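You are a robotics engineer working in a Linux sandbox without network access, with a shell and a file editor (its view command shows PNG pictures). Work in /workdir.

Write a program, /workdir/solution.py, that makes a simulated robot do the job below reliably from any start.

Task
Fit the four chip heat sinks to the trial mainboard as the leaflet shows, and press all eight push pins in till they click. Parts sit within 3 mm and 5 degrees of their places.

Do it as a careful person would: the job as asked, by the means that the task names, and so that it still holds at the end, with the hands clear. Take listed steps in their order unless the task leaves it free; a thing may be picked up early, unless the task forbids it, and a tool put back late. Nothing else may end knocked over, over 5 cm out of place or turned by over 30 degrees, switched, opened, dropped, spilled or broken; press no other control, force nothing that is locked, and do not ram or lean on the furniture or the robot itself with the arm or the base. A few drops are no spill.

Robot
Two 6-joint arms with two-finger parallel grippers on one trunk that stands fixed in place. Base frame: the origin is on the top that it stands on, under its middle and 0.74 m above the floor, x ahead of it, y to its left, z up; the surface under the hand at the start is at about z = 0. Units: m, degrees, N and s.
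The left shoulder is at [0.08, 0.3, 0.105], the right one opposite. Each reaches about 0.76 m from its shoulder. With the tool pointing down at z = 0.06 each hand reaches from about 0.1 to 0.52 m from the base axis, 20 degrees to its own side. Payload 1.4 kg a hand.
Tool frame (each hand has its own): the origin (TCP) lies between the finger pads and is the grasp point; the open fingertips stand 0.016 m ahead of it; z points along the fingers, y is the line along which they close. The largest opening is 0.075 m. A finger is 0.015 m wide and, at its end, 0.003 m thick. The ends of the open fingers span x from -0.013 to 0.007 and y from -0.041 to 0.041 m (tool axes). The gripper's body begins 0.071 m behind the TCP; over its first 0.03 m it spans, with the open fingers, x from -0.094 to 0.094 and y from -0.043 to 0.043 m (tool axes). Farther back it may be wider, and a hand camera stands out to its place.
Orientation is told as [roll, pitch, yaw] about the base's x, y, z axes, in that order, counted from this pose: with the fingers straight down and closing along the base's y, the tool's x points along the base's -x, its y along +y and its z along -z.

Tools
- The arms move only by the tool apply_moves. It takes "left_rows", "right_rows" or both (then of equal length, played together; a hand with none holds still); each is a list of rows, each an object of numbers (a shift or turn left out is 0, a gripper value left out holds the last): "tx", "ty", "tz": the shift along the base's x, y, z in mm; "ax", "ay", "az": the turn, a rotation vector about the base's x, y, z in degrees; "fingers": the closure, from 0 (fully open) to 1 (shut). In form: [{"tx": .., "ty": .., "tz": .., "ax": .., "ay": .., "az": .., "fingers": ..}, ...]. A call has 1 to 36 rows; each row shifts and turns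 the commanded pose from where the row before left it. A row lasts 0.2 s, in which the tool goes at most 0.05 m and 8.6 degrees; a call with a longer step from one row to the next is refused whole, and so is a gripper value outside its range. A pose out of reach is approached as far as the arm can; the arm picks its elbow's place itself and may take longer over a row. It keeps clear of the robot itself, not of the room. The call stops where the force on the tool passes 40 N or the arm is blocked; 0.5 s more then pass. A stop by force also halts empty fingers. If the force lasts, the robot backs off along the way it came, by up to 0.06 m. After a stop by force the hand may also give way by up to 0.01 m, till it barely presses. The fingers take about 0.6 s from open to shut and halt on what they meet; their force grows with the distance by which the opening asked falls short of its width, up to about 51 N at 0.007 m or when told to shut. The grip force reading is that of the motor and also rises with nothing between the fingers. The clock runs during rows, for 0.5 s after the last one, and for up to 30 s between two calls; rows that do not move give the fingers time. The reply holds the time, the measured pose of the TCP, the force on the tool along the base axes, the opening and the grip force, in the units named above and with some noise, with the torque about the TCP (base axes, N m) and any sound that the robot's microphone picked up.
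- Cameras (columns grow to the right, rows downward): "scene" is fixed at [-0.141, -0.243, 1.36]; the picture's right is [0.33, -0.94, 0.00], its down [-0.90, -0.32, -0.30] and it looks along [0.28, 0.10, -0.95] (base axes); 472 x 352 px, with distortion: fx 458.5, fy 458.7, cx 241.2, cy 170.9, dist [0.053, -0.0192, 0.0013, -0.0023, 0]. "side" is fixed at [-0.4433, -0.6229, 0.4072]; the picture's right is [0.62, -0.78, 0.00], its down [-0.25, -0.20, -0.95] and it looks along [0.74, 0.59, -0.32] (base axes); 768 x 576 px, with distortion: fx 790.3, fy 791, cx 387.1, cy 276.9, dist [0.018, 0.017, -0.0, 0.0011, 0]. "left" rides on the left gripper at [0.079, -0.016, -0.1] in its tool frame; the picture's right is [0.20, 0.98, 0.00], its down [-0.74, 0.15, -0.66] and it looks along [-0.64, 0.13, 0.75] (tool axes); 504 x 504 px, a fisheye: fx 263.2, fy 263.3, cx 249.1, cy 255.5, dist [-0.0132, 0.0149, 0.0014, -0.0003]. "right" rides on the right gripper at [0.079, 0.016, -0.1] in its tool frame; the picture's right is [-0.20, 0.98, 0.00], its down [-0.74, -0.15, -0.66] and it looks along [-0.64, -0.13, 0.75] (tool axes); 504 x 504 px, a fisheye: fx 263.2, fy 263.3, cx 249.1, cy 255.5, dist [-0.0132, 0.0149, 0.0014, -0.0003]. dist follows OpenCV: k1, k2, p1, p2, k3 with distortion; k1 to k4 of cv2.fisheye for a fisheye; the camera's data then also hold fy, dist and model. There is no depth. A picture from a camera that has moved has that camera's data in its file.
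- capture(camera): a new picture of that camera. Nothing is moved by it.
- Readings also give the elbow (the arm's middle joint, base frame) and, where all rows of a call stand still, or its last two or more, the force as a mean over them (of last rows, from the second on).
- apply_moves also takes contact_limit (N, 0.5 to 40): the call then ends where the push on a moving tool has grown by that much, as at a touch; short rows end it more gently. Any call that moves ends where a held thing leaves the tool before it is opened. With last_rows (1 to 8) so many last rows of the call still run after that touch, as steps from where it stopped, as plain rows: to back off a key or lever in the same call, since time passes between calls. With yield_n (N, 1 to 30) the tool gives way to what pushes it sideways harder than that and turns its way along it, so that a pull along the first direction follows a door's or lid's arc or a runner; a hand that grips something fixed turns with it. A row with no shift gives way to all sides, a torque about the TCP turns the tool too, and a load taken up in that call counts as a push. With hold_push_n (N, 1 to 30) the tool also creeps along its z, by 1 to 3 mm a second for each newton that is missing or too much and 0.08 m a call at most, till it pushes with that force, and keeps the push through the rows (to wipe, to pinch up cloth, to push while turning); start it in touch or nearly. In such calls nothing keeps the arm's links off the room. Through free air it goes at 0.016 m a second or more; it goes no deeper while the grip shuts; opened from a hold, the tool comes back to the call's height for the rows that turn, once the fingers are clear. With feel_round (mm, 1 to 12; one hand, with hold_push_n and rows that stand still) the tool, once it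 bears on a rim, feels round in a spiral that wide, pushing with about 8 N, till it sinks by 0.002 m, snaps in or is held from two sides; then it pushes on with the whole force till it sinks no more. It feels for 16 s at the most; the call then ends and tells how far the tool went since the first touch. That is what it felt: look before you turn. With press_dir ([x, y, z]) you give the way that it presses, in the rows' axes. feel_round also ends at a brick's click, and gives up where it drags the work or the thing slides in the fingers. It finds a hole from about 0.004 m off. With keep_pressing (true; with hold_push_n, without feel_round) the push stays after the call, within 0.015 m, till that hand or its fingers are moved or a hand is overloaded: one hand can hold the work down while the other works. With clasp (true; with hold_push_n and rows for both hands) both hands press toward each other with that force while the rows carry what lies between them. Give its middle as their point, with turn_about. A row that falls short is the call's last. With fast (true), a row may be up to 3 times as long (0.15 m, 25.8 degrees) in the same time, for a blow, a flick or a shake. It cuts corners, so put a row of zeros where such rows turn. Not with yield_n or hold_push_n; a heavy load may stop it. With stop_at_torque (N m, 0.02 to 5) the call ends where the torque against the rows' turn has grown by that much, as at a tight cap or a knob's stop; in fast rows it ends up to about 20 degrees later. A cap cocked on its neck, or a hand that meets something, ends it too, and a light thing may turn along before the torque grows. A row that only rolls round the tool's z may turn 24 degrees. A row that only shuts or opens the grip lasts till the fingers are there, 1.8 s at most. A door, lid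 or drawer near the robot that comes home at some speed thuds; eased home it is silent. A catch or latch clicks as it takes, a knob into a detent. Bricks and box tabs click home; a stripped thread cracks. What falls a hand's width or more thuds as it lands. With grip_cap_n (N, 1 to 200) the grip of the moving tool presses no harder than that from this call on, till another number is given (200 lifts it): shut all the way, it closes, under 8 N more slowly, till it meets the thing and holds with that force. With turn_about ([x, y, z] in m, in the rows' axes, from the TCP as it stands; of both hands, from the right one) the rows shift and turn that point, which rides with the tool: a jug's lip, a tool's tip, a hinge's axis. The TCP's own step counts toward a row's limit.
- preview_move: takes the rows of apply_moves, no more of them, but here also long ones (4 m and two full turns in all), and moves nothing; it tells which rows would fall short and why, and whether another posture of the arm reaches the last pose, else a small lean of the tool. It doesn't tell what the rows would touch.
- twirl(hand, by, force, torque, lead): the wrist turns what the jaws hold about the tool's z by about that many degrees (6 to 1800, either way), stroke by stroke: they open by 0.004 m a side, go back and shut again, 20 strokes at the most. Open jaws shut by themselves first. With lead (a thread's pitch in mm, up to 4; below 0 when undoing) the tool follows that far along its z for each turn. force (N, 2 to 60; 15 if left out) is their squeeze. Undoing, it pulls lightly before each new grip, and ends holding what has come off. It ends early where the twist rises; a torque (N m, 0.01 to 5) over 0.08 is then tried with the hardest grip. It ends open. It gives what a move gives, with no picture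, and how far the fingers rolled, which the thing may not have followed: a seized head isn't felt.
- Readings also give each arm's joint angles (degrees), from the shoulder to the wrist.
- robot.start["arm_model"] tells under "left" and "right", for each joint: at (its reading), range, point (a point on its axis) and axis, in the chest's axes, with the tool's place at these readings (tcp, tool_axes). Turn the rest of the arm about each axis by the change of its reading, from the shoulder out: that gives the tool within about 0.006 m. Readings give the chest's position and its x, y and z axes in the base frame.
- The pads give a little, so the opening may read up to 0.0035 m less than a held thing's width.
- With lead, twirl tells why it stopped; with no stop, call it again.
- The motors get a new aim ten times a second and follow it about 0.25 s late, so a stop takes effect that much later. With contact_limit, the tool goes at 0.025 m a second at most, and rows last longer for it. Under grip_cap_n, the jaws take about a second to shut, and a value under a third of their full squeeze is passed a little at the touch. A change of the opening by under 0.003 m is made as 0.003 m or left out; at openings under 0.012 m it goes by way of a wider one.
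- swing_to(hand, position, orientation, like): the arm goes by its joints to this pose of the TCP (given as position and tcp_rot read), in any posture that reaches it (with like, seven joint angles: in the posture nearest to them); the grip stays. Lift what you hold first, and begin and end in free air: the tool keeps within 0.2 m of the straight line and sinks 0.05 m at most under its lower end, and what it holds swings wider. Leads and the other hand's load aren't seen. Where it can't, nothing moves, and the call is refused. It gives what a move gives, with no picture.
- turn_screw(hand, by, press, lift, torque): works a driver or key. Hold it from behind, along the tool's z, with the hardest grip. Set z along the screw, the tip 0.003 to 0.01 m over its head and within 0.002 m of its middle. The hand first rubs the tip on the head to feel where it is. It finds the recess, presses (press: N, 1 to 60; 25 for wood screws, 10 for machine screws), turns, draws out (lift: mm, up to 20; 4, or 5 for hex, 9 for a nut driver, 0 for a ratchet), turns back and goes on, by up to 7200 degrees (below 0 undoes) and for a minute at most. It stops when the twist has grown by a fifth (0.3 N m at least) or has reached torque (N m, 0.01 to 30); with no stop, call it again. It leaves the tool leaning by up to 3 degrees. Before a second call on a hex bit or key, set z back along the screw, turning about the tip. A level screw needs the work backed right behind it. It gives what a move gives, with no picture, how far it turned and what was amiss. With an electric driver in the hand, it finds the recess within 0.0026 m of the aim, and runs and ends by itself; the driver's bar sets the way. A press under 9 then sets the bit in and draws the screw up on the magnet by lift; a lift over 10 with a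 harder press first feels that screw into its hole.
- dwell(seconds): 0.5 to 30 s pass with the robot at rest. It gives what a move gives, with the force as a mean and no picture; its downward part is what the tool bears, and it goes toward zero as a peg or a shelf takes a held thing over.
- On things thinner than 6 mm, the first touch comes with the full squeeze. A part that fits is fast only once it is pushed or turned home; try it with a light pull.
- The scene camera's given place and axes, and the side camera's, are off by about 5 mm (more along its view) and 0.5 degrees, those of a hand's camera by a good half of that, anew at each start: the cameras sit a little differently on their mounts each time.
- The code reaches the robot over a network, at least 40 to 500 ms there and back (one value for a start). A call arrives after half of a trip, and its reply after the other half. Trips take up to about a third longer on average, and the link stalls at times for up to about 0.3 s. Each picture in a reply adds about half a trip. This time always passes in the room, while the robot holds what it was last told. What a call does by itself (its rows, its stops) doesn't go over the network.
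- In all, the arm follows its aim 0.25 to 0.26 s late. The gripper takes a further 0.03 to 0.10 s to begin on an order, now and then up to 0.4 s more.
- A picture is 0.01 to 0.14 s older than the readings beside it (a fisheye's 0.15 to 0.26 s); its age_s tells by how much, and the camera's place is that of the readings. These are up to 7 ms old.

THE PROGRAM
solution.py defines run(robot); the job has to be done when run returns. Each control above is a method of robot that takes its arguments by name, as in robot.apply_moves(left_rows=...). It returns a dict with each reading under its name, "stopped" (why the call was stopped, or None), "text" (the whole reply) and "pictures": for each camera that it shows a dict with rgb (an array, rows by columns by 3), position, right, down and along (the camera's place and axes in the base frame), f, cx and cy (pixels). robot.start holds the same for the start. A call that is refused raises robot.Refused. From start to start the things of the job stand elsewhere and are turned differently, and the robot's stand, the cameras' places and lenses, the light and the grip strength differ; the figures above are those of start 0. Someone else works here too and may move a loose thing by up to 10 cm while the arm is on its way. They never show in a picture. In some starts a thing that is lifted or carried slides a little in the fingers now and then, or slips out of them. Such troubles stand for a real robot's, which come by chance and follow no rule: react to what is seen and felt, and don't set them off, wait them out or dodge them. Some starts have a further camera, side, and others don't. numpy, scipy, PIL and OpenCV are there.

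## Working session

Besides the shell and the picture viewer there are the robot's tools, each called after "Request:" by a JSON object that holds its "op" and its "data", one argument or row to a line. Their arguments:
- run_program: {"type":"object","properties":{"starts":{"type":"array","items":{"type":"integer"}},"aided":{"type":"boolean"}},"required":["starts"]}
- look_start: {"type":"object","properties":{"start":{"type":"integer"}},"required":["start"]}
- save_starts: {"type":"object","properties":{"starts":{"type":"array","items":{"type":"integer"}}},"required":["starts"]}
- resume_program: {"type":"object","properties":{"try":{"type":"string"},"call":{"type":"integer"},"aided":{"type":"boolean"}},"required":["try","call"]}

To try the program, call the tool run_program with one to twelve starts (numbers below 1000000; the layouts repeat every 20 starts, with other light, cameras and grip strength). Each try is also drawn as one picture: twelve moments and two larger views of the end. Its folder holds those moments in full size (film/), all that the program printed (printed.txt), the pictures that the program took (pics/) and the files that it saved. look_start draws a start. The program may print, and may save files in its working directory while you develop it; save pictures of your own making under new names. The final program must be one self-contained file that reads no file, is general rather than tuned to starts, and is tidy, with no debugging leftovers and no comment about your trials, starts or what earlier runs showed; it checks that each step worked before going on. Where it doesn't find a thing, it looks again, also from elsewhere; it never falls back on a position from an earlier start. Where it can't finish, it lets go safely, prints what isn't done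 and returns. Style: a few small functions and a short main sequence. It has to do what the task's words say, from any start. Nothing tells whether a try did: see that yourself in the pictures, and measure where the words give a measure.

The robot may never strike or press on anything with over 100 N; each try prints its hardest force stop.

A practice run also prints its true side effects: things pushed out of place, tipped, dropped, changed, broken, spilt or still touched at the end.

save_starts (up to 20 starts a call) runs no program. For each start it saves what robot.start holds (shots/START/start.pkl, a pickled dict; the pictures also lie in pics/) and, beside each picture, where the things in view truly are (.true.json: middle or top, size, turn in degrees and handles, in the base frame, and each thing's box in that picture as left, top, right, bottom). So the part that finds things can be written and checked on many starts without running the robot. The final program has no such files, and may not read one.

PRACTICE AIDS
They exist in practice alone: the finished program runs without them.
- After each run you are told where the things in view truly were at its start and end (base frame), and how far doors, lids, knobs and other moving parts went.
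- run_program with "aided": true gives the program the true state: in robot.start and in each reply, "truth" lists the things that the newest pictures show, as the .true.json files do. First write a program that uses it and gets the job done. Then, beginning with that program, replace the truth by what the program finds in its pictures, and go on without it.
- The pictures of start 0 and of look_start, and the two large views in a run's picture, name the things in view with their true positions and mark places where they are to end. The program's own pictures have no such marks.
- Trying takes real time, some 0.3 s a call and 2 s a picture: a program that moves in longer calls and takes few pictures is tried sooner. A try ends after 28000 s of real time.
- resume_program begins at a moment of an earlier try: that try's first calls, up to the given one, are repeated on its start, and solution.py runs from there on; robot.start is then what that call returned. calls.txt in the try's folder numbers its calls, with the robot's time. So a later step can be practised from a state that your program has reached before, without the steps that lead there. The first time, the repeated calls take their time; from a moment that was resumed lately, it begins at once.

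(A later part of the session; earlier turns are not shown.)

```bash
cd /workdir && cat src/e_*.py src/f_*.py
```

```text
# ---------------------------------------------------------------- the bench

CELL, CORNER, CELLS = MM, np.array([-0.1, -0.8]), (880, 1600)
GROUND = np.c_[CORNER + CELL * grid(*map(np.arange, CELLS)), np.zeros(np.prod(CELLS))].reshape(CELLS + (3,))
WIDTHS = np.array([1, 2, 4, 10]) * MM
SHELF = np.array([0.5, 0.41])  # x and z of its lower front edge, at their least
PLATE, POLE = np.array([0.078, 0.204, 0.005]), 0.05  # under each arm; the radius of the pole between the arms
LOW, TALL = 0.03, 0.09  # the height that is allowed for small things of unknown shape; that of a carton
RANDOM = np.random.default_rng(0)
PARKED = np.array([-75, 0, 88, 75, 90, 0]) * DEG


def cell(points):
    return np.clip(np.rint((points[..., :2] - CORNER) / CELL).astype(int), 0, np.array(CELLS) - 1)


def at(chart, points):
    return chart[tuple(np.moveaxis(cell(points), -1, 0))]


def disc(radius):
    return cv2.getStructuringElement(cv2.MORPH_ELLIPSE, (2 * round(radius / CELL) + 1,) * 2)


def depth_in(mask):
    return cv2.distanceTransform(mask.astype(np.uint8), cv2.DIST_L2, 5) * CELL


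def grown(mask, radius):
    return depth_in(~mask) <= radius


def opened(mask, radius):
    return grown(depth_in(mask) > radius, radius)


def blurred(chart, cells):
    return cv2.GaussianBlur(chart.astype(np.float32), (0, 0), cells)


def paint(bodies):
    """The chart of the heights of convex bodies."""
    chart = np.zeros(CELLS, np.float32)
    for body in sorted(bodies, key=lambda body: body[:, 2].max()):
        cv2.fillConvexPoly(chart, cv2.convexHull(cell(body)[:, ::-1].astype(np.int32)), float(body[:, 2].max()))
    return chart


def from_above(view, height):
    """The colour of every cell at some height, and its distance from the camera (9 where it is hidden)."""
    coarse = np.s_[2::5, 2::5]
    points = GROUND[coarse] + np.broadcast_to(height, CELLS)[coarse][..., None] * Z
    uv, distance = (cv2.resize(chart.astype(np.float32), CELLS[::-1])
                    for chart in (view.project(points), norm(points - view.place[:3, 3])))
    return view.sample(uv) + 1, np.where(view.sample(uv, view.open), distance, 9)


def is_green(rgb):
    r, g, b = np.moveaxis(rgb, -1, 0)
    return (g > 1.25 * r) & (g > 1.12 * b)


def is_brown(rgb):
    r, g, b = np.moveaxis(rgb, -1, 0)
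    return (r > 1.1 * g) & (g > 1.15 * b)


class Bench:
    """The robot's arms and what it knows of the table."""

    def __init__(self, robot):
        self.robot = robot
        self.arms = [Arm(robot, hand) for hand in ("left", "right")]
        self.board, self.last_place = None, None
        self.things, self.sightings, self.failed = [], [], []
        self.bare, self.brown, self.rack = (np.zeros(CELLS, kind) for kind in (bool, int, np.float32))
        self.relief = np.clip(2.7 * (GROUND[..., 0] - 0.45), 0.095, 0.3)

    def overview(self):
        view = View(self.robot.capture(camera="scene")["pictures"]["scene"], [])
        self.note_ground(view, 8 * MM)
        return view

    def note_ground(self, view, doubt=2 * MM):
        rgb, distance = from_above(view, 0)
        self.bare |= depth_in(is_mat(rgb) & (distance < 2 * view.place[2, 3])) > doubt
        rgb, distance = from_above(view, TALL)
        self.brown += np.where(is_brown(rgb), 1, -1) * (distance < 2)

    def draw_relief(self):
        """Heights of what stands about: low things, cartons, and the leaflet that leans back from its foot."""
        fixed = paint(carry(self.board, board_parts())) + self.rack
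        self.bare |= grown(paint(self.bodies()) > 0, np.where(self.relief > TALL, 0.003, 0.007))
        labels = ndimage.label(self.bare | grown(fixed > 0, 0.012))[0]
        taken = opened(labels != np.bincount(labels[self.bare]).argmax(), 0.004)
        large = ndimage.binary_dilation(opened(taken, 0.05), iterations=36, mask=taken)
        depth = np.arange(CELLS[0])[:, None]
        behind = depth - np.maximum.accumulate(depth * ~(large & (GROUND[..., 0] > self.board[0, 3])))
        self.relief = np.clip(2.8 * CELL * behind, LOW, 0.3) * taken + fixed
        cartons = grown(opened(self.brown > 0, 0.04), 0.045)
        self.relief[large & (cartons | (GROUND[..., 0] < self.board[0, 3] + 0.04))] = TALL + 5 * MM
        for arm in self.arms:
            self.relief[paint([box(arm.pivots[0], 1.15 * PLATE)]) > 0] = 0
        self.relief = np.maximum(self.relief, paint([box(arm.pivots[0] * [1, 1, 0], PLATE) for arm in self.arms]))

    def missing(self):
        kinds = [thing.kind for thing in self.things]
        return [kind for kind in ["pin", *SINKS] if kinds.count(kind) < (8 if kind == "pin" else 1)]

    def loose(self, kind):
        return [thing for thing in self.things if thing.kind == kind and not thing.fitted]

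    def bodies(self, but=None):
        return [part for thing in self.things if thing is not but for part in carry(thing.place, thing.parts)]

    def heights(self, arm, but=None, widths=WIDTHS, other_q=PARKED):
        """Charts of how high the arm has to stay, one for each width of room at its sides."""
        chart = np.maximum(paint(self.bodies(but)), self.relief, dtype=np.float32)
        tool, _, pivots = self.other(arm).chain(other_q)
        links = cell(np.vstack([pivots, carry(tool, [-0.094 * X, 0.09 * X])]))[:, ::-1].astype(np.int32)
        cv2.polylines(chart, [links], False, 0.5, round(0.13 / CELL))
        cv2.circle(chart, cell(0 * X)[::-1].tolist(), round(POLE / CELL), 1.0, -1)
        return {width: cv2.dilate(chart, disc(width)) for width in widths}

    def other(self, arm):
        return self.arms[arm is self.arms[0]]

    def route(self, arm, goal):
        """A way through free air to the joint angles, bent till it has room enough."""
        charts = {width: np.maximum(chart, 0.026) for width, chart in self.heights(arm, None, WIDTHS[-1:], self.other(arm).q).items()}
        body = arm.laden()
        ends = np.array([arm.q, goal])
        end_rooms, end_places = headroom(arm, ends, body, charts)[0], arm.chain(ends)[0][:, :3, 3]
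        for attempt in range(300):
            if attempt % 60 == 0:
                ways = np.linspace(arm.q, goal, 5) + bends(8) * np.linspace(0, attempt / 60, 8)[:, None, None]
            routes = np.concatenate([np.linspace(ways[:, k], ways[:, k + 1], 12, axis=1) for k in range(4)], 1)
            gone = norm(arm.chain(routes)[0][..., None, :3, 3] - end_places)
            lack = np.minimum(0.025, (end_rooms + 0.15 * gone).min(-1)) - headroom(arm, routes, body, charts)[0]
            best = (np.maximum(0, lack).mean(1) + MM * norm(np.diff(ways, axis=1)).sum(1)).argmin()
            stops = ways[best]
            if lack[best].max() < (4 + 3 * (attempt // 60)) * MM:
                break
            ways = np.vstack([stops[None], stops + bends(8)])
        else:
            raise Trouble(f"the {arm.hand} arm finds no free way")
        route = np.vstack([np.linspace(a, b, int(norm(b - a) / (7 * DEG)) + 2)[1:] for a, b in zip(stops, stops[1:])])
        return np.vstack([route[:-1], 0.3 * route[-2] + 0.7 * goal, goal])

    def travel(self, arm, goal):
        for _ in range(3):
            if arm.follow(self.route(arm, goal)):
                return arm.anchor()
            LOG("cut short")
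            if arm.reply["stopped"]:
                break
            arm.rise(arm.tool[2, 3] + 0.04)
        raise Trouble(f"the {arm.hand} arm was stopped on its way")

    def park(self, arm, turned=1.0):
        goal = PARKED * [turned, 1, 1, 1, 1, 1]
        if np.abs(arm.q - goal).max() > 3 * DEG:
            self.travel(arm, goal)

    def postures(self, arm, near=None):
        """Many free postures with the hand low over the table."""
        low, high = np.radians([[-120, -25, 25, 10, 55, -110], [120, 65, 125, 79, 125, 110]])
        q = RANDOM.uniform(low, high, (20000, 6)) if near is None else RANDOM.normal(near, 15 * DEG, (5000, 6))
        tool = arm.chain(q)[0]
        q = q[(tool[:, 2, 3] > 0.06) & (tool[:, 2, 3] < 0.2) & (tool[:, 2, 2] < -0.7) & (tool[:, 0, 3] > 0.05)]
        return q[headroom(arm, q, arm.laden(), self.heights(arm, None, WIDTHS[-1:]))[0] > 0.025]

    def free_room(self):
        """A chart of how far the table is bare round each cell."""
        return depth_in(self.bare & (np.maximum(self.relief, paint(self.bodies())) == 0))

    def hidden(self, points, cameras):
        """Whether the rack or a carton stands between points on the table and the cameras."""
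        rays = cameras[..., :3, 3] - points
        low, high = (points + rays * height / rays[..., 2:] for height in (0.015, TALL - 0.01))
        return (at(self.rack, low) > points[..., 2] + 0.01) | (at(self.relief, high) > TALL)

    def viewpoints(self, arm, points, near=None):
        """Free postures, and for each the camera's distance from those of the points that it sees well."""
        q = self.postures(arm, near)
        cameras = arm.chain(q)[0] @ arm.mount
        rays = carry(inv(cameras), points)
        seen = (unit(rays) @ [0, -0.42, 0.91] > 0.82) & (unit(rays)[..., 1] < -0.12)
        steep = unit(cameras[:, None, :3, 3] - points)[..., 2] > 0.6
        return q, np.where(seen & steep & ~self.hidden(points, cameras[:, None]), norm(rays), 9.0)


def distance_to(points, a, b):
    """How near the points come to the line from a to b."""
    points, line = points - a[..., None, :], (b - a)[..., None, :]
    along = np.clip((points * line).sum(-1) / (line * line).sum(-1), 0, 1)
    return norm(points - along[..., None] * line).min(-1)


def own_room(arm, points, pivots):
    """How near the points come to the middle of the arm's foot or of its upper arm."""
    foot = arm.pivots[0] * [1, 1, 0.5]
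    return np.minimum(distance_to(points, foot - 0.07 * Y, foot + 0.07 * Y), distance_to(points, pivots[..., 1, :], pivots[..., 2, :]))


def headroom(arm, q, body, charts):
    """For each of the charts, how far the points of the body, carried by the tool, stay above everything."""
    tool, _, pivots = arm.chain(np.nan_to_num(q))
    points = np.concatenate([carry(tool, body), pivots[..., 4:5, :] + grid(*[[-0.03, 0.03]] * 3)], -2)
    cells, spare = tuple(np.moveaxis(cell(points), -1, 0)), np.r_[np.maximum(0, 0.3 * (TIP - body[:, 2])), np.ones(8)]
    rooms = [(points[..., 2] - chart[cells] - np.minimum(spare, width)).min(-1) for width, chart in charts.items()]
    rooms = np.minimum(rooms, (own_room(arm, points[..., :-8:2, :], pivots) - 0.008) / 2)
    limits = np.minimum((SHELF - pivots[..., 3:5, ::2]).max(-1).min(-1) - 0.05, arm.margin(q) - DEG)
    return np.where(limits > 0, rooms, np.minimum(rooms, 0) + limits - 0.03)


def bends(count):
    """Random changes to the three inner stops of a way."""
    where = RANDOM.uniform(-0.5, 1, (count, 5, 1)).clip(0) * np.array([0, 1, 1, 1, 0])[:, None]
    return where * RANDOM.uniform(0.2, 1, (count, 1, 1)) * np.radians(RANDOM.normal([0, -8, 0, 0, 0, 0], [12, 20, 25, 20, 12, 15], (count, 1, 6)))


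def in_turn(start, postures):
    """The postures, each followed by the nearest one left."""
    postures = list(postures)
    while postures:
        start = postures.pop(np.argmin([np.abs(q - start).max() for q in postures]))
        yield start


# ---------------------------------------------------------------- calibration

ERROR_SPREAD = np.r_[np.radians([0.5, 0.7, 1, 3, 3, 3, 1e-3, 0.02, 0.05, 0.07, 0.15, 1e-3]),
                     [2 * MM, 2 * MM, 4 * MM], [0.3 * DEG] * 3, [6 * MM, 6 * MM, 4 * MM], [0.4 * DEG, 0.8 * DEG, 1e-4]]


def oblongs(mask, size):
    """The poses of those patches in a chart that are about so wide and long."""
    labels, count = ndimage.label(mask)
    for label in range(1, count + 1):
        middle, sides, angle = cv2.minAreaRect(np.argwhere(labels == label).astype(np.float32))
        if np.abs(np.sort(sides) * CELL - size).max() < 0.025:
            yield flat(*(CORNER + CELL * np.array(middle)), (angle + 90 * (sides[0] > sides[1])) * DEG)


def find_board(view):
    """The board's rough pose: a green oblong on the mat, with the yellow connector on its near side."""
    rgb, distance = from_above(view, BOARD_TOP)
    around = rectangle(0 * Z, CARRIER_SIZE + 0.03, Z, 20)[:, :3]
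    connector = grid(np.arange(-85, -69), np.arange(25, 75), [0]) * MM
    for place in oblongs(~opened(~is_green(rgb) | (distance > 2), 6 * MM), BOARD_SIZE):
        if is_mat(at(rgb, carry(place, around)), 1.17).mean() > 0.4:
            return max(place, place @ spin(np.pi * Z), key=lambda m: (at(rgb, carry(m, connector)) @ [1, 0, -1]).mean())
    raise Trouble("the board is not in sight")


def sighting(view, seen, covariance, noise):
    return view, seen, inv(np.linalg.cholesky(4 * covariance + np.diag(np.repeat(noise, 3) ** 2)))


def adjust(bench, mounts):
    """Finds the arms' errors and the board's pose that best explain all sightings of board and fingers."""
    def misses(x):
        bench.board, rows = flat(*x[48:]), [(x[48:50] - bench.rough_board[:2, 3]) / (5 * MM)]
        for arm, errors in zip(bench.arms, x[:48].reshape(2, -1)):
            arm.errors = errors
            rows.append(errors / ERROR_SPREAD)
            pairs = [(inv(arm.mount), s) for s in mounts if s[0].arm is arm]
            pairs += [(inv(camera_of(s[0])) @ bench.board, s) for s in bench.sightings if s[0].arm is arm]
            rows += [weight @ between(np.eye(4), expected @ inv(seen)) for expected, (_, seen, weight) in pairs]
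        return np.concatenate(rows)

    x = np.r_[bench.arms[0].errors, bench.arms[1].errors, bench.board[:2, 3], between(np.eye(4), bench.board)[5]]
    for _ in range(3):
        r, j = linearise(misses, x)
        weighted = j.T / (1 + (r / 3) ** 2)
        x = x - np.linalg.solve(weighted @ j + np.eye(len(x)), weighted @ r)
    return misses(x)


def camera_of(view):
    arm = view.arm
    return arm.chain(view.motors - view.slack + arm.bend(view.motors))[0] @ arm.mount


def close_views(bench, arm, points, count):
    """Looks at the points from near by, in postures that differ as much as they can."""
    q, distance = bench.viewpoints(arm, points)
    q = q[np.argsort(-(distance ** -1.0).sum(1))[:10 * count]]
    chosen = [q[0]]
    while len(chosen) < count:
        chosen.append(q[norm((q[:, None] - chosen) * [2, 2, 2, 1, 1, 0.7]).min(1).argmax()])
    views = []
    for k, posture in enumerate(in_turn(arm.q, chosen)):
        arm.grip((0.075, 0.015)[k % 2])
        bench.travel(arm, posture)
        views.append(arm.look())
    bench.park(arm)
    return views


def calibrate(bench):
    """Learns from views of the fingers and the board where the hands and the board truly are."""
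    mounts, views, bench.sightings = [], [], []
    for arm in bench.arms:
        own = close_views(bench, arm, carry(bench.board, grid([-0.06, 0, 0.06], [-0.09, 0, 0.09], [CHIP_TOP])), 10)
        for view in own:
            view.place = arm.mount
        seen, share, covariance = fit_camera(own, finger_edges, np.eye(4), (2.5 * MM, 0.3 * DEG), (14, 8, 4, 2, 2))
        LOG("fingers", share)
        mounts.append(sighting(own[0], seen, covariance, (0.15 * MM, 0.05 * DEG)))
        adjust(bench, mounts)
        for view in own:
            hide_fingers(view)
        for view in own + own:
            if not any(view is s[0] for s in bench.sightings):
                view.place = camera_of(view)
                seen, share, covariance = fit_camera([view], board_edges, bench.board, (10 * MM, 3 * DEG), (30, 20, 10, 5, 3, 2))
                if share > 0.5:
                    bench.sightings.append(sighting(view, seen, covariance, (0.3 * MM, 0.07 * DEG)))
                    r = adjust(bench, mounts)
        if sum(s[0].arm is arm for s in bench.sightings) < 5:
            raise Trouble(f"the {arm.hand} camera does not see the board well")
        LOG("rms", r.std(), len(bench.sightings))
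        views += own
    for view in views:
        view.place = camera_of(view)
    return views


def survey(bench, arm, wanted):
    """Looks at as much of the wanted ground as the arm can see from near by."""
    q, distance = bench.viewpoints(arm, wanted)
    worth, chosen = np.clip(0.25 / distance, 0.6, 1) ** 2 * (distance < 0.36), []
    best = np.zeros(len(wanted))
    while True:
        gain = np.maximum(worth - best, 0).sum(1)
        if gain.max() < (3 if chosen else 0.1):
            break
        chosen.append(q[gain.argmax()])
        best = np.maximum(best, worth[gain.argmax()])
    views = []
    arm.grip(0.015)
    for posture in in_turn(arm.q, chosen):
        bench.travel(arm, posture)
        views.append(hide_fingers(arm.look()))
    bench.park(arm)
    return views
```

```bash
cd /workdir && cat src/g_*.py src/i_*.py src/j_*.py
```

```text
# ---------------------------------------------------------------- finding the parts

def likeness(kind, rgb, shown):
    """How much each cell looks like the middle of a sink of that kind, or like a pin's head."""
    r, g, b = np.moveaxis(rgb, -1, 0)
    if kind == "pin":
        white = np.log(np.minimum(r, b) + 20)
        return (blurred(white, 1.25) - blurred(white, 3.5)) * (depth_in(shown) > 4 * CELL)
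    light = np.median(b[shown])
    mask = shown & {"black": np.maximum(r, b) < 0.4 * light, "gold": r > 1.6 * b, "blue": b > 1.65 * g,
                    "silver": (np.ptp([r, g, b], axis=0) < 0.2 * b) & (b > 0.3 * light)}[kind]
    return blurred(mask, 6) - blurred(mask, 18)


def spots(bench, views, kinds):
    """For each kind, the places on the table or board that are worth a closer look, the best first."""
    floor = blurred(paint(carry(bench.board, board_parts()[:2])) + bench.rack, 3)
    sums, weights, half = dict.fromkeys(kinds, 0), 1e-9, np.s_[::2, ::2]
    for view in views:
        rgb, distance = (chart[half] for chart in from_above(view, floor + 6 * MM))
        weight = np.maximum(0, 0.42 - distance) ** 3
        sums = {kind: sums[kind] + weight * likeness(kind, rgb, distance < 1) for kind in kinds}
        weights = weights + weight
    ground, free, found = GROUND[half] + floor[half][..., None] * Z, depth_in(bench.relief > TALL)[half] < 0.02, {}
    for kind in kinds:
        chart = (sums[kind] / weights * free).astype(np.float32)
        peaks = (chart > 0.06) & (chart == cv2.dilate(chart, np.ones((7, 7))))
        found[kind] = ground[peaks][np.argsort(-chart[peaks])]
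    return found


def nearest(views, point, count=4):
    views = [view for view in views if view.shows(view.project(point + grid(*[[-0.012, 0.012]] * 2, [0]))).all()]
    return sorted(views, key=lambda view: norm(view.place[:3, 3] - point))[:count]


def contrast(thing, views, places):
    """How well the part's marks stand out in the views, for each of the places."""
    scores = []
    for group in thing.marks():
        steps = []
        for view in views:
            on, off = (view.project(carry(places, points)) for points in group)
            a, b = view.sample(on), view.sample(off)
            steps.append(np.tanh(3 * (a - b) @ TINTS[thing.kind] / ((a + b).mean(-1) / 2 + 20)) * (view.shows(on) & view.shows(off)))
        scores.append(np.maximum(np.mean(steps, (0, 2)), 0))
    return np.sqrt(scores[0] * scores[1])


def refine(thing, views, spread, reaches=(4, 3, 2, 2)):
    """Fits the part to the views, starting from its place; gives the share of its edges that were found."""
    start = thing.place
    x, share, _ = fit(views, thing.edges, lambda x: nudged(start, x), spread, reaches)
    thing.place = nudged(start, x)
    return share


def search(thing, views, places, play):
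    """Puts the part at the best of the places, after trying more of them round the better ones."""
    for size in (0.5, 0.2):
        best = places[np.argsort(-contrast(thing, views, places))[:20]]
        places = np.vstack([best, nudged(best.repeat(30, 0), RANDOM.normal(0, size * play, (30 * len(best), 6)))])
    scores = contrast(thing, views, places)
    thing.place = places[scores.argmax()]
    return scores.max()


def examine(kind, views, spot):
    """The best fit of a part of that kind near the spot; its merit tells how sure that is."""
    thing, views = Pin() if kind == "pin" else Sink(kind), nearest(views, spot)
    thing.merit = 0
    if views and search(thing, views, thing.guesses(spot), thing.play) > 0.6 * thing.sure:
        refine(thing, views, thing.play)
        place, merits = thing.place, []
        for view in views[:3]:
            merits.append(refine(thing, [view], thing.play / 4, (3, 2)) * contrast(thing, [view], thing.place[None])[0])
            thing.place = place
        thing.merit = np.mean(sorted(merits)[-2:])
    return thing


def on_board(bench, thing):
    return (np.abs(carry(inv(bench.board) @ thing.place, all_over(thing.parts))[:, :2]) < CARRIER_SIZE / 2).all(1).any()


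def find_rack(bench, views):
    """Pins may lie close against their rack, so its walls have to be known exactly."""
    for place in oblongs(opened(np.isclose(bench.relief, LOW), 0.016), [0.07, 0.148]):
        rack, near = Rack(place), nearest(views, place[:3, 3], 6)
        share = len(near) and refine(rack, near, np.r_[8 * MM, 8 * MM, 0.3 * MM, 0.1 * DEG, 0.1 * DEG, 5 * DEG], (14, 9, 5, 3, 2))
        LOG("rack", share, rack.place[:2, 3] / MM)
        if share > 0.35:
            bench.rack = paint(carry(rack.rest(rack.place), rack.parts))
            bench.draw_relief()


def support(bench, thing):
    """The greatest height at which the part can lie where it is."""
    return at(bench.relief, carry(thing.place, all_over(thing.parts))).max() + thing.lies + 1.5 * MM


def is_new(thing, known):
    return all(norm((thing.place - other.place)[:2, 3]) > 7 * MM for other in known)


def credit(bench, thing):
    """How sure it is that the part is there and is none of those that are known: 1 and more is sure."""
    if not thing.merit or not is_new(thing, bench.things):
        return 0
    hover = max(0, thing.place[2, 3] - support(bench, thing) - 1.5 * MM)
    return (thing.merit - hover / 0.03) / thing.sure - 0.15 * on_board(bench, thing)


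def look_closer(bench, point, count):
    return [hide_fingers(view) for view in close_views(bench, bench.arms[int(point[1] < 0)], point[None], count)]


def whiteness(views, point):
    """The share of the views that show something as white and as tall as a pin's head at the point."""
    head = point + np.outer([-3 * MM, 0, 3 * MM], Z)
    colours = [view.sample(view.project(head[None])) for view in nearest(views, point, 12)]
    return np.mean([(np.ptp(rgb, axis=-1) < 0.25 * rgb.max(-1)).all() and rgb.min() > 60 for rgb in colours] or [0])


def find_standing(bench, views):
    """Adds the pins that stand in holes where a sink has yet to go."""
    fitted = [thing.kind for thing in bench.things if thing.fitted]
    for sink in (Sink(kind) for kind in SINKS if kind not in fitted):
        for hole in sink.holes:
            pin = Pin(bench.board @ sink.seat @ shift(hole + (POINT - SUNK) * Z) @ DOWN)
            head, pin.merit = pin.place[:3, 3], whiteness(views, pin.place[:3, 3])
            if "pin" in bench.missing() and pin.merit > 0.7 and is_new(pin, bench.things) and whiteness(look_closer(bench, head, 5), head) == 1:
                LOG("found standing", pin.merit, head / MM)
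                bench.things.append(pin)


def find_things(bench, views):
    """Adds what the views show of the parts that are still missing; what is in doubt is looked at from near by."""
    for kind, places in spots(bench, views, bench.missing()).items():
        found = [examine(kind, [view for view in views if not bench.hidden(spot, view.place)], spot)
                 for spot in places[:200 if kind == "pin" else 35]]
        doubted = []
        for thing in sorted(found, key=lambda thing: -credit(bench, thing)):
            if kind not in bench.missing() or credit(bench, thing) < 0.5 or not is_new(thing, doubted) or len(doubted) > 5:
                continue
            if credit(bench, thing) < 1:
                doubted.append(thing)
                spot = thing.place[:3, 3] - thing.lies * Z
                thing = examine(kind, look_closer(bench, spot, 3), spot)
                LOG("closer", kind, doubted[-1].merit, thing.merit, doubted[-1].place[:3, 3] / MM)
            if credit(bench, thing) > 0.75:
                LOG("found", kind, thing.merit, thing.place[:3, 3] / MM, thing.place[:3, 2])
                thing.place[2, 3] = min(thing.place[2, 3], support(bench, thing))
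                bench.things.append(thing)
    bench.draw_relief()


def look_for_parts(bench, near=None, views=()):
    """Searches the whole table, or the ground near a point, for the parts that are missing."""
    walls = (bench.rack > 0.01) | (bench.relief > TALL)
    ground = np.vstack([GROUND[::30, ::30][~walls[::30, ::30]], GROUND[grown(walls, 5 * MM) & ~grown(walls, 4 * MM)][::13]])
    ground = ground[(np.abs(ground - 0.32 * X) < [0.28, 0.67, 1]).all(1) & (near is None or norm((ground - near)[:, :2]) < 0.14)]
    views = list(views)
    for arm in bench.arms:
        wanted = ground[(ground[:, 1] * arm.side > -0.02) & (norm((ground - arm.pivots[0])[:, :2]) > 0.09)]
        views += survey(bench, arm, wanted) if len(wanted) else []
    for view in views:
        bench.note_ground(view)
    bench.draw_relief()
    if not bench.rack.any():
        find_rack(bench, views)
    if views:
        find_standing(bench, views)
        find_things(bench, views)


def look_round(bench):
    """Finds the board, learns the arms' errors from it, and finds the parts."""
    for turned in (0.3, 1):
        for arm in bench.arms:
            bench.park(arm, turned)
        view = bench.overview()
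    bench.board = bench.rough_board = find_board(view)
    bench.draw_relief()
    views = calibrate(bench)
    for view in views:
        bench.note_ground(view)
    bench.draw_relief()
    look_for_parts(bench, None, views)


def find_again(bench):
    """Looks for what has been moved or dropped: first where it was last known, then everywhere."""
    for near in ([] if bench.last_place is None else [bench.last_place]) + [None]:
        if bench.missing():
            LOG("search", bench.missing(), near)
            look_for_parts(bench, near)




# ---------------------------------------------------------------- pins

STATION = np.radians([68, -16, 132, 20, 95, -93])  # where a hand shows its pin to the other one
BARB = 5 * MM  # how far above its place a pin stands until it clicks
DRIFT = np.array([-0.5, 0, -2.5]) * MM  # how far the head creeps in the fingers as the pin swings


def slant(pin):
    """The angle between the held pin and the fingers, toward the camera's side."""
    return np.arctan2(pin.held[0, 2], pin.held[2, 2])


def peg(arm, angle, back=0.0):
    """Where the corner of the other hand's finger stands across the pin's way, at that angle round the pin's head."""
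    point = arm.load.held[:3, 3] + 0.02 * np.array([np.sin(angle), 0, np.cos(angle)]) + arm.side * (back - 7 * MM) * Y
    return arm.tool @ frame(point, [-X, -arm.side * Z, -arm.side * Y])


def swing_pin(bench, arm, goal=SLANT):
    """Holds the pin lightly by its head while the other hand pushes it round; both hands give way as it does."""
    helper, pin = bench.other(arm), arm.load
    start, corner, yielded = slant(pin), shift([FINGER_FACE, arm.side * 0.03, TIP]), np.zeros(3)
    pin.held = shift(pin.held[:3, 3] + DRIFT * (start - goal)) @ spin(goal * Y)
    carry_to(bench, arm, STATION)
    helper.grip(0.06)
    bench.travel(helper, helper.solve(peg(arm, start + 35 * DEG, 0.08) @ inv(corner)))
    helper.glide(peg(arm, start + 35 * DEG) @ inv(corner))
    arm.grip(0, 2)
    for angle in np.r_[np.linspace(start, goal, 6), [goal] * 4]:
        helper.follow([helper.solve(shift(yielded) @ peg(arm, angle) @ inv(corner), helper.q)], contact_limit=30)
        arm.read(helper.reply)
        x, _, z = (inv(arm.tool @ pin.held) @ helper.tool @ corner)[:3, 3]
        if x < 1.5 * MM:
            break
        yielded += 0.5 * (peg(arm, angle) - helper.tool @ corner)[:3, 3]
    LOG("  swing", start / DEG, x / MM, z / MM, yielded / MM)
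    helper.glide(peg(arm, goal + 35 * DEG) @ inv(corner))
    arm.grip(0)
    helper.glide(peg(arm, goal + 35 * DEG, 0.08) @ inv(corner))
    bench.park(helper)


def over_bare_table(bench, arm):
    """Postures in which the camera sees the held part against the bare table, the best first."""
    q = bench.postures(arm)
    tools = arm.chain(q)[0]
    eyes = (tools @ arm.mount)[:, None, :3, 3]
    rays = carry(tools @ arm.load.held, all_over(arm.load.parts)) - eyes
    room = at(bench.free_room(), eyes - rays * eyes[..., 2:] / np.minimum(rays[..., 2:], -MM)).min(1)
    return q[np.argsort(0.003 * norm(q - arm.q) - room.clip(0, 0.025))]


def measure_pin(bench, arm):
    pin = arm.load
    carry_to(bench, arm, over_bare_table(bench, arm)[0])
    guesses = shift(pin.held[:3, 3]) @ spin(np.outer(np.radians([-15, 0, 15, 30, 50, 80]), Y))
    measure(arm, pin.held_edges, guesses, np.r_[1.5 * MM, 0.2 * MM, 1.5 * MM, 0.5 * DEG, 15 * DEG, 0.5 * DEG], 0.02)
    LOG("  pin", 0, slant(pin) / DEG, pin.held[:3, 3] / MM)


def open_holes(bench):
    """The poses of the pins that are still to be fitted, those beside the tallest sinks first."""
    sinks = sorted((thing for thing in bench.things if thing.fitted and thing.kind != "pin"), key=lambda sink: -sink.body[2])
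    holes = [sink.place @ shift(hole + (EAR[2] + POINT - SUNK) * Z) @ DOWN for sink in sinks for hole in sink.holes]
    return [hole for hole in holes if all(norm((hole - thing.place)[:3, 3]) > 5 * MM for thing in bench.things if thing.fitted)]


def way_in(bench, arm, pin, hole):
    """The mark, the pin's pose and the posture above it, for the best heading of the hand at a hole."""
    places = hole @ spin(np.outer(np.arange(0, 360, 7.5) * DEG, Z))
    above, marks = places_for(bench, arm, pin, places, 10.5 * MM)
    k = RANDOM.normal(marks + 0.1 * (np.roll(marks, 1) + np.roll(marks, -1)).clip(0), 0.04).argmax()
    return marks[k], places[k], above[k]


def ways_onward(bench, hole):
    """For each arm and grasp of a lying pin, a mark for swinging it and bringing it to the hole."""
    pin = Pin()
    pin.held, held = shift([-MM, 0, 8.5 * MM]) @ spin(SLANT * Y), inv(pin.grasps()[0])
    swings = (np.abs(np.arctan2(held[:, 0, 2], held[:, 2, 2]) - 78 * DEG) < 25 * DEG) & (held[:, 2, 3] < 12 * MM) & (np.abs(held[:, 1, 2]) < 0.5)
    return {arm: np.where(swings, way_in(bench, arm, pin, hole)[0], NO) for arm in bench.arms}


def press_pin(arm, goal, point):
    """Feels for the hole, and presses the harder the deeper the pin is in; tells whether it found the hole."""
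    clicks = arm.clicks
    ok = arm.settle(shift((SUNK + 2.5 * MM) * Z) @ goal, point)
    LOG("  lined", ok, arm.off(goal, point) / MM)
    arm.settle(shift((SUNK - 3 * MM) * Z) @ goal, point, tries=1)
    for force, highest in zip([2, 7, 11, 15, 19, 23], np.array([10, 7.5, 7, 7, 7, 7]) * MM):
        arm.press(shift(BARB * Z) @ goal, point, force)
        off = arm.off(goal, point)
        LOG("  press", off / MM, arm.reply[arm.hand + "_force"], arm.clicks - clicks, between(goal, arm.tool)[3:] / DEG)
        if arm.clicks > clicks or norm(off[:2]) > (4 + 0.2 * force) * MM:
            break
        if off[2] > highest:
            return False
    return True


def insert_pin(bench, arm, holes):
    """Presses the held pin into the first of the holes that the hand has room for; tells whether it clicked."""
    pin = arm.load
    mark, place, above = max((way_in(bench, arm, pin, hole) for hole in holes), key=lambda way: min(way[0], 1.4))
    LOG("insert", mark, (inv(bench.board) @ place)[:2, 3] / MM, above / DEG)
    if mark < -0.5:
        raise Trouble("the hand has no room at a hole with the pin held like this")
    carry_to(bench, arm, above)
    point, clicks = carry(pin.held, [POINT * Z])[0], arm.clicks
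    goal = aim_at(bench, arm, place, SUNK + 5 * MM)
    for nudge in NUDGES:
        found = press_pin(arm, shift(place[:3, :3] @ nudge) @ goal, point)
        if arm.clicks > clicks:
            let_go(bench, arm, above, 4.5 * MM)
            pin.place, pin.fitted = place, True
            return True
        arm.rise(goal[2, 3] + SUNK + 3 * MM)
        check_hold(arm)
        if found:
            break
    go_up(arm, above)
    return False


def fit_pin(bench):
    """Takes a lying pin, turns it along the fingers and presses it into a hole."""
    holes = open_holes(bench)
    if not bench.loose("pin"):
        raise Trouble("no more pins are in sight")
    arm = fetch(bench, bench.loose("pin"), ways_onward(bench, holes[0]))
    for _ in range(4):
        if slant(arm.load) > SLANT + 12 * DEG:
            swing_pin(bench, arm)
        measure_pin(bench, arm)
        if slant(arm.load) < SLANT + 12 * DEG and insert_pin(bench, arm, holes):
            return
    raise Trouble("the pin does not go in")


# ---------------------------------------------------------------- the job

def clear_board(bench):
    """Lays the pins that lie or stand on the board or its carrier onto the table."""
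    while any(map(bench.loose, SINKS)):
        pins = [pin for pin in bench.loose("pin") if on_board(bench, pin)]
        way = best_of(bench, [way for pin in pins for way in Planner(bench, pin).ways()])
        if way.mark < POOR:
            return
        pick(bench, way)
        set_down(bench, way.arm, ways_onward(bench, bench.board @ shift(0.04 * Z) @ DOWN))
        if way.thing.held[2, 2] > 0.8:  # held along the fingers, it topples when it is let go
            bench.last_place = bench.things.pop().place[:3, 3]
            find_again(bench)


def do_job(bench):
    """Does whatever of the job is still open."""
    if bench.things:
        find_again(bench)
    else:
        look_round(bench)
        find_again(bench)
    clear_board(bench)
    for kind in SINKS:
        fit_sink(bench, kind)
    while open_holes(bench):
        fit_pin(bench)


def stand_back(bench):
    """Lifts the hands, lays down what they hold and parks them."""
    for arm in bench.arms:
        if arm.load:
            bench.last_place = arm.tool[:3, 3]
        arm.rise(0.085)
    for arm in sorted(bench.arms, key=Arm.holds):
        if arm.holds():
            arm.grip(0)
            set_down(bench, arm)
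            bench.last_place = bench.things.pop().place[:3, 3]
        arm.load = None
        bench.park(arm)


def let_down(bench):
    """Lowers what the hands hold straight down till it touches, lets go and stands back."""
    for arm in filter(Arm.holds, bench.arms):
        arm.glide(shift(-carry(arm.tool, arm.laden())[:, 2].min() * Z) @ arm.tool, contact_limit=20)
        arm.grip(arm.gap + RELEASE)
    stand_back(bench)


def attempt(step, bench):
    """Tells whether the step went through."""
    try:
        step(bench)
        return True
    except (Trouble, bench.robot.Refused) as trouble:
        print("Trouble:", trouble)
        LOG("TROUBLE", trouble)
        return False


def still_to_fit(bench):
    fitted = [thing.kind for thing in bench.things if thing.fitted]
    left = [f"the {kind} sink" for kind in SINKS if kind not in fitted]
    return ", ".join(left + [f"{8 - fitted.count('pin')} of the pins"] * (fitted.count("pin") < 8))


def run(robot):
    bench, states = Bench(robot), []
    while still_to_fit(bench) and states.count(still_to_fit(bench)) < 5:
        attempt(do_job, bench)
        states.append(still_to_fit(bench))
        if not any(attempt(step, bench) for step in (stand_back, stand_back, stand_back, let_down)):
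            break
    print(f"Not fitted: {still_to_fit(bench)}" if still_to_fit(bench) else "All four sinks are seated and all eight pins have clicked.")
```

```bash
cd /workdir && cat src/h_*.py
```

```text
# ---------------------------------------------------------------- planning grasps

NO, POOR, FAIR, GOOD = -99.0, -3.0, 2.0, 2.7  # marks for the room and reach that a move has
Way = namedtuple("Way", "mark thing arm grasp gap above")


def approach(arm, poses, body, charts, lift):
    """Postures at least that far above the tool poses, and marks for the room on the way straight down."""
    q, marks = arm.solve(poses), np.full(len(poses), NO)
    can = arm.margin(q) > DEG
    if can.any():
        room, margin = headroom(arm, q[can], body, charts), arm.margin(q[can])
        cramp = np.maximum(0, 0.055 - own_room(arm, carry(poses[can], body), arm.chain(q[can])[2]))
        strain = 3 * np.maximum(0, np.abs(q[can, 2] - 88 * DEG) - 38 * DEG) + 40 * cramp
        lifts = np.maximum(np.clip(0.016 - room[-1], 0.03, 0.12), np.broadcast_to(lift, len(poses))[can])
        q[can] = arm.solve(shift(np.outer(lifts, Z)) @ poses[can], q[can])
        free = (room[0] > -5 * MM) & (headroom(arm, q[can], body, charts)[-1] > 0.01)
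        marks[can] = np.where(free, [1, 1, 0.7, 0.4] @ np.clip(1.5 + room / MM, 0, 1) + np.minimum(0, room[0] / MM + 1.5)
                              + 6 * np.minimum(margin, arm.margin(q[can])).clip(0, 0.1) - strain, NO)
    return q, marks


def lift_for(thing, places, charts):
    """How far the part has to rise from each place to be clear of all round it."""
    points = carry(places, all_over(thing.parts))
    return (at(charts[WIDTHS[-1]], points) - points[..., 2]).max(-1) + 0.014


def alike(poses, pose, distance, angle):
    return norm(between(poses, pose) / np.repeat([distance, angle], 3)) < 1


def best_of(bench, ways):
    """The best of the ways that the robot allows; one that it barely allows is marked down."""
    best, barred = Way(NO, *[None] * 5), []
    for way in sorted(ways, key=lambda way: -way.mark):
        arm, goal = way.arm, way.thing.rest(way.thing.place) @ way.grasp
        if way.mark < max(POOR, best.mark):
            break
        if any(other is arm and alike(pose, goal, 3 * MM, 5 * DEG) for other, pose in barred):
            continue
        bench.park(bench.other(arm))
        if abs(arm.gap - way.gap) > 6 * MM:
            arm.grip(way.gap)
        if arm.may_reach(way.above, goal, 5.5 * MM):
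            return way
        if best.mark < POOR and arm.may_reach(way.above, goal, 1.5 * MM):
            best = way._replace(mark=max(POOR, way.mark - 1.5))
        barred.append((arm, goal))
        LOG("  barred", way.mark)
    return best


class Planner:
    """Weighs ways to take one part."""

    def __init__(self, bench, thing):
        self.thing, self.failed, self.charts = thing, bench.failed, {arm: bench.heights(arm, thing) for arm in bench.arms}

    def holds(self, arm, place):
        """For each of the part's grasps at that place, the posture above it and a mark."""
        grasps, gaps, marks = self.thing.grasps()
        above, charts = np.zeros((len(grasps), 6)), self.charts[arm]
        for gap in np.unique(gaps) if norm(place[:3, 3] - arm.pivots[0]) < 0.7 else []:
            same = gaps == gap
            above[same], room = approach(arm, place @ grasps[same], arm.body(gap), charts, lift_for(self.thing, place, charts))
            marks[same] += room - NO
        marks += NO
        for failed in self.failed:
            marks -= 0.3 * np.maximum(0, marks - POOR) * alike(place @ grasps, failed, 20 * MM, 25 * DEG)
        return above, marks

    def ways(self, onward=None, place=None):
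        """The ways to take the part; onward marks, for each arm and grasp, how the job can go on from it."""
        ways, (grasps, gaps, _) = [], self.thing.grasps()
        for arm in self.charts:
            above, first = self.holds(arm, self.thing.rest(self.thing.place if place is None else place))
            second = onward[arm] if onward else first
            marks = 0.9 * np.minimum(first, second) + 0.1 * np.maximum(first, second)
            ways += [Way(marks[k], self.thing, arm, grasps[k], gaps[k], above[k]) for k in np.flatnonzero(marks > 3 * POOR)]
        return ways


def places_for(bench, arm, thing, places, gap):
    """For each of the places of a held part, the posture above it and a mark."""
    charts = bench.heights(arm)
    return approach(arm, places @ inv(thing.held), arm.body(gap), charts, lift_for(thing, places, charts))


def free_spots(bench, thing):
    """Places on the bare table with room for the part, those that both arms reach easily first."""
    room = bench.free_room()
    spots = grid(np.arange(0.1, 0.45, 0.035), np.arange(-0.42, 0.43, 0.035), [0])
    spots = spots[at(room, spots) > norm(np.vstack(thing.parts)[:, :2]).max() + 0.025 * (1 + (thing.kind == "pin")) - 0.012]
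    near, far = np.sort([norm(spots - arm.pivots[0]) for arm in bench.arms], 0)
    return spots[np.argsort(np.maximum(far, 0.38) - 0.3 * at(room, spots).clip(0, 0.08) + (near < 0.22) - 2 * norm(spots).clip(0, 0.19))]


# ---------------------------------------------------------------- handling

RELEASE = 9 * MM
NUDGES = np.c_[[0, 1.3, -1.3, 0, 0, 2.4, -2.4], [0, 0, 0, 1.2, -1.2, 0, 0], [0] * 7] * MM  # round a hole that was missed


def spot_again(thing, view):
    """Fits a part near where it is thought to be, and tells whether it is there."""
    expected, play, fits = thing.place, thing.play * [1, 1, 0.2, 0.3, 0.3, 1], []
    search(thing, [view], nudged(expected, RANDOM.normal(0, play * [1, 1, 1, 1, 1, 0.5], (1500, 6))), play)
    for thing.place in (thing.place, expected):
        share = refine(thing, [view], thing.play * [1, 1, 0.3, 0.2, 0.2, 1], (5, 3, 2, 2))
        fits.append((share, contrast(thing, [view], thing.place[None])[0], thing.place))
    share, score, thing.place = max(fits, key=lambda found: found[0] * (0.3 + found[1]))
    LOG("  spot", share, score, between(expected, thing.place) / np.repeat([MM, DEG], 3))
    return share > 0.45 and share * (0.3 + score) > 0.25


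def board_in(bench, view):
    """The correction of the board's pose for the arm in the posture in which it took the view."""
    load = view.arm.load
    for part in bench.bodies() + (list(carry(view.arm.tool @ load.held, load.parts)) if load else []):
        view.hide(part)
    seen, share, _ = fit_camera([view], board_edges, bench.board, (3 * MM, 0.5 * DEG), (10, 5, 3, 2))
    LOG("  board", share, between(bench.board, view.place @ seen) / np.repeat([MM, DEG], 3))
    return view.place @ seen @ inv(bench.board) if share > 0.3 else np.eye(4)


def come_down(arm, goal, clear):
    """Lines the tool up that far above the pose, and lowers it gently; tells how far it stays above."""
    over = shift(clear * Z) @ goal
    arm.glide(over)
    arm.settle(over)
    for beyond in (1.3 * MM, 3.3 * MM, 5.3 * MM):
        arm.glide(shift(-beyond * Z) @ goal, 3 * MM, contact_limit=25)
        LOG("  down", arm.off(goal) / MM, arm.reply[arm.hand + "_force"])
        if arm.off(goal)[2] < 1.4 * MM:
            break
    return arm.off(goal)[2]


def aim_at(bench, arm, place, clear):
    """Holds the part that far over a place on the board and looks; gives the tool's pose for that place."""
    goal = place @ inv(arm.load.held)
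    arm.glide(shift(clear * Z) @ goal)
    return board_in(bench, hide_fingers(arm.look())) @ goal


def measure(arm, edges, guesses, spread, doubt):
    """Finds how the part sits in the fingers, from several guesses; doubt holds against far changes."""
    view, tool, before, fits = hide_fingers(arm.look()), arm.tool, arm.load.held, []
    for guess in guesses:
        x, share, _ = fit([view], edges, lambda x: tool @ nudged(guess, x), spread, (7, 5, 3, 2, 2))
        change = norm(between(before, nudged(guess, x)) / spread)
        fits.append((share - doubt * min(change, 4), share, nudged(guess, x)))
    _, share, held = max(fits, key=lambda found: found[0])
    LOG("  in hand", share, between(before, held) / np.repeat([MM, DEG], 3))
    if share < 0.45:
        raise Trouble(f"the {arm.load.kind} part is not seen well in the fingers")
    arm.load.held = held


def go_up(arm, above):
    """Lifts the tool straight up to the height of that posture."""
    arm.rise(arm.chain(above)[0][2, 3])


def check_hold(arm):
    if not arm.holds():
        raise Trouble(f"the {arm.hand} hand does not hold the {arm.load.kind} part")


def carry_to(bench, arm, posture):
    bench.travel(arm, posture)
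    check_hold(arm)


def look_at(bench, arm, thing, above):
    """Ends in the posture above the part, and tells whether the part is there; looks from aside if a wall hides it."""
    points, stop = thing.place[:3, 3] + grid([-5, 5], [-5, 5], [0]) * MM, above
    if bench.hidden(points, arm.chain(above)[0] @ arm.mount).any():
        q, distance = bench.viewpoints(arm, points, above)
        stop = np.vstack([q, above])[np.r_[norm(q - above) + 5 * distance.max(1), 9].argmin()]
    bench.travel(arm, stop)
    view = hide_fingers(arm.look())
    if (stop != above).any():
        bench.travel(arm, above)
    if head_up(thing.place):
        thing.place = board_in(bench, view) @ thing.place
    return head_up(thing.place) or spot_again(thing, view)


def pick(bench, way):
    _, thing, arm, grasp, gap, above = way
    LOG("pick", thing.kind, arm.hand, np.abs(thing.grasps()[0] - grasp).sum((1, 2)).argmin(), way.mark, thing.place[:3, 3] / MM)
    bench.park(bench.other(arm))
    arm.grip(gap)
    there = look_at(bench, arm, thing, above)
    bench.things.remove(thing)
    bench.last_place = thing.place[:3, 3]
    if not there:
        raise Trouble(f"the {thing.kind} part is no longer where it was")
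    place = thing.rest(thing.place)
    bench.failed.append(place @ grasp)
    if thing.kind == "pin" and inv(grasp)[0, 3] > 2 * MM:  # the fingers come down beside a wall and slide up to it
        arm.glide(shift(8 * MM * Z) @ place @ grasp)
        grasp = grasp @ shift((inv(grasp)[0, 3] - 1.5 * MM) * X)
    if come_down(arm, shift((thing.kind != "pin") * MM * Z) @ place @ grasp, 8 * MM) > 3.5 * MM:
        raise Trouble(f"the fingers do not get down round the {thing.kind} part")
    arm.grip(0)
    arm.load, thing.held = thing, inv(arm.tool) @ place
    thing.held[1, 3] = inv(grasp)[1, 3]
    go_up(arm, above)
    LOG("  held", arm.gap, thing.held[:3, 3] / MM)
    check_hold(arm)
    bench.failed.pop()


def let_go(bench, arm, above, opening=RELEASE):
    arm.follow([arm.q], rest=1)
    thing, arm.load = arm.load, None
    thing.place = arm.tool @ thing.held
    bench.things.append(thing)
    arm.grip(arm.gap + opening)
    go_up(arm, above)


def set_down(bench, arm, onward=None):
    """Lays the held part on the table, at a free place from which it can be taken well."""
    thing = arm.load
    planner, spots = Planner(bench, thing), free_spots(bench, thing)[:60]
    sunk = min(0, carry(thing.lying() @ inv(thing.held), arm.body(arm.gap + RELEASE))[:, 2].min())
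    places = (shift(spots - sunk * Z)[:, None] @ spin(np.outer(np.arange(0, 360, 30) * DEG, Z))).reshape(-1, 4, 4) @ thing.lying()
    above, marks = places_for(bench, arm, thing, places, arm.gap + RELEASE)
    order = np.argsort(np.arange(len(places)) // 12 * 0.1 + RANDOM.random(len(places)) - marks.clip(max=GOOD))[:20]
    best, hope = (NO / 2, -1), min(GOOD, max(m.max() for m in onward.values())) if onward else GOOD
    for k in order[marks[order] > NO / 2]:
        best = max(best, (min(marks[k], max([way.mark for way in planner.ways(onward, places[k])] + [-10 - 10 * abs(places[k, 1, 3])])), k))
        if best[0] >= hope:
            break
    k = best[1]
    if k < 0:
        raise Trouble(f"there is no place to lay the {thing.kind} part down")
    LOG("set down", best[0], places[k, :3, 3] / MM)
    carry_to(bench, arm, above[k])
    if come_down(arm, places[k] @ inv(thing.held), 6 * MM) > 6 * MM and thing.kind != "pin":
        bench.relief[grown(paint(carry(places[k], thing.parts)) > 0, 0.01)] = LOW
        raise Trouble(f"something is in the way of the {thing.kind} part")
    let_go(bench, arm, above[k])


def fetch(bench, things, onward):
    """Takes up one of the parts in a grasp that suits the next step, laying it elsewhere first if need be."""
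    hope = min(FAIR, max(marks.max() for marks in onward.values()))
    for relays in range(3):
        planners = [Planner(bench, thing) for thing in things]
        way = best_of(bench, [way for planner in planners for way in planner.ways(onward)])
        if way.mark > hope - 0.4 or relays == 2:
            break
        relay = best_of(bench, [way for planner in planners for way in planner.ways()])
        if relay.mark < max(POOR, way.mark + 0.4):
            break
        pick(bench, relay)
        set_down(bench, relay.arm, onward)
    if way.mark < POOR:
        bench.things, bench.last_place = [thing for thing in bench.things if thing not in things], things[0].place[:3, 3]
        raise Trouble(f"the {things[0].kind} part cannot be taken where it lies")
    pick(bench, way)
    return way.arm


# ---------------------------------------------------------------- sinks

def measure_sink(arm):
    guesses = nudged(arm.load.held, grid([-3 * MM, 0, 3 * MM], [0], [-3 * MM, 0, 3 * MM], [0], [-7 * DEG, 0, 7 * DEG], [0]))
    measure(arm, arm.load.edges, guesses, np.r_[1.5 * MM, 0.3 * MM, 1.2 * MM, 0.5 * DEG, 1.2 * DEG, 0.5 * DEG], 0.025)


def check_seat(bench, arm, sink, seat):
    """Looks whether the sink lies flat between its guides."""
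    view = hide_fingers(arm.look())
    shown, sink.place = view.open.copy(), seat
    correction = board_in(bench, view)
    view.open, sink.place = shown, correction @ seat
    share = refine(sink, [view], np.r_[[2 * MM] * 3, 0.3 * DEG, 0.3 * DEG, 3 * DEG], (5, 4, 3, 2, 2))
    sink.place = inv(correction) @ sink.place
    miss = between(seat, sink.place)
    LOG("  seated", share, miss / np.repeat([MM, DEG], 3))
    if share > 0.48 and norm(miss[:3]) < 2.1 * MM and norm(miss[3:]) < 3 * DEG:
        sink.place, sink.fitted = seat, True


def seat_sink(bench, arm, seats):
    """Lowers the held sink between its guides."""
    sink = arm.load
    above, marks = places_for(bench, arm, sink, seats, arm.gap + RELEASE)
    seat, above = seats[marks.argmax()], above[marks.argmax()]
    LOG("seat", marks)
    if marks.max() < POOR:
        raise Trouble(f"the {arm.hand} arm cannot reach the {sink.kind} sink's seat")
    carry_to(bench, arm, above)
    for nudge in NUDGES[[0, 0, 1, 2, 3, 4]]:
        measure_sink(arm)
        point = sink.held[:3, 3]
        goal = shift(nudge) @ aim_at(bench, arm, seat, 11 * MM)
        ok = arm.settle(shift(8 * MM * Z) @ goal, point)
        LOG("  lined", ok, arm.off(goal, point) / MM)
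        arm.settle(goal, point, tries=1)
        arm.press(goal, point, 6)
        height = arm.off(goal, point)[2]
        LOG("  lowered", arm.off(goal, point) / MM, arm.reply[arm.hand + "_force"])
        if height < 1.5 * MM:
            let_go(bench, arm, above)
            return check_seat(bench, arm, sink, seat)
        go_up(arm, above)
        check_hold(arm)
    raise Trouble(f"the {sink.kind} sink does not go down between its guides")


def fit_sink(bench, kind):
    """Brings a sink onto its chip, unless it is there already."""
    for _ in range(4):
        for sink in bench.loose(kind):
            seats, planner = bench.board @ sink.seat @ spin(np.outer([0, np.pi], Z)), Planner(bench, sink)
            onward = {arm: np.max([planner.holds(arm, seat)[1] for seat in seats], 0) for arm in bench.arms}
            seat_sink(bench, fetch(bench, [sink], onward), seats)
    if kind in bench.missing() or bench.loose(kind):
        raise Trouble(f"the {kind} sink is not on its chip")
```

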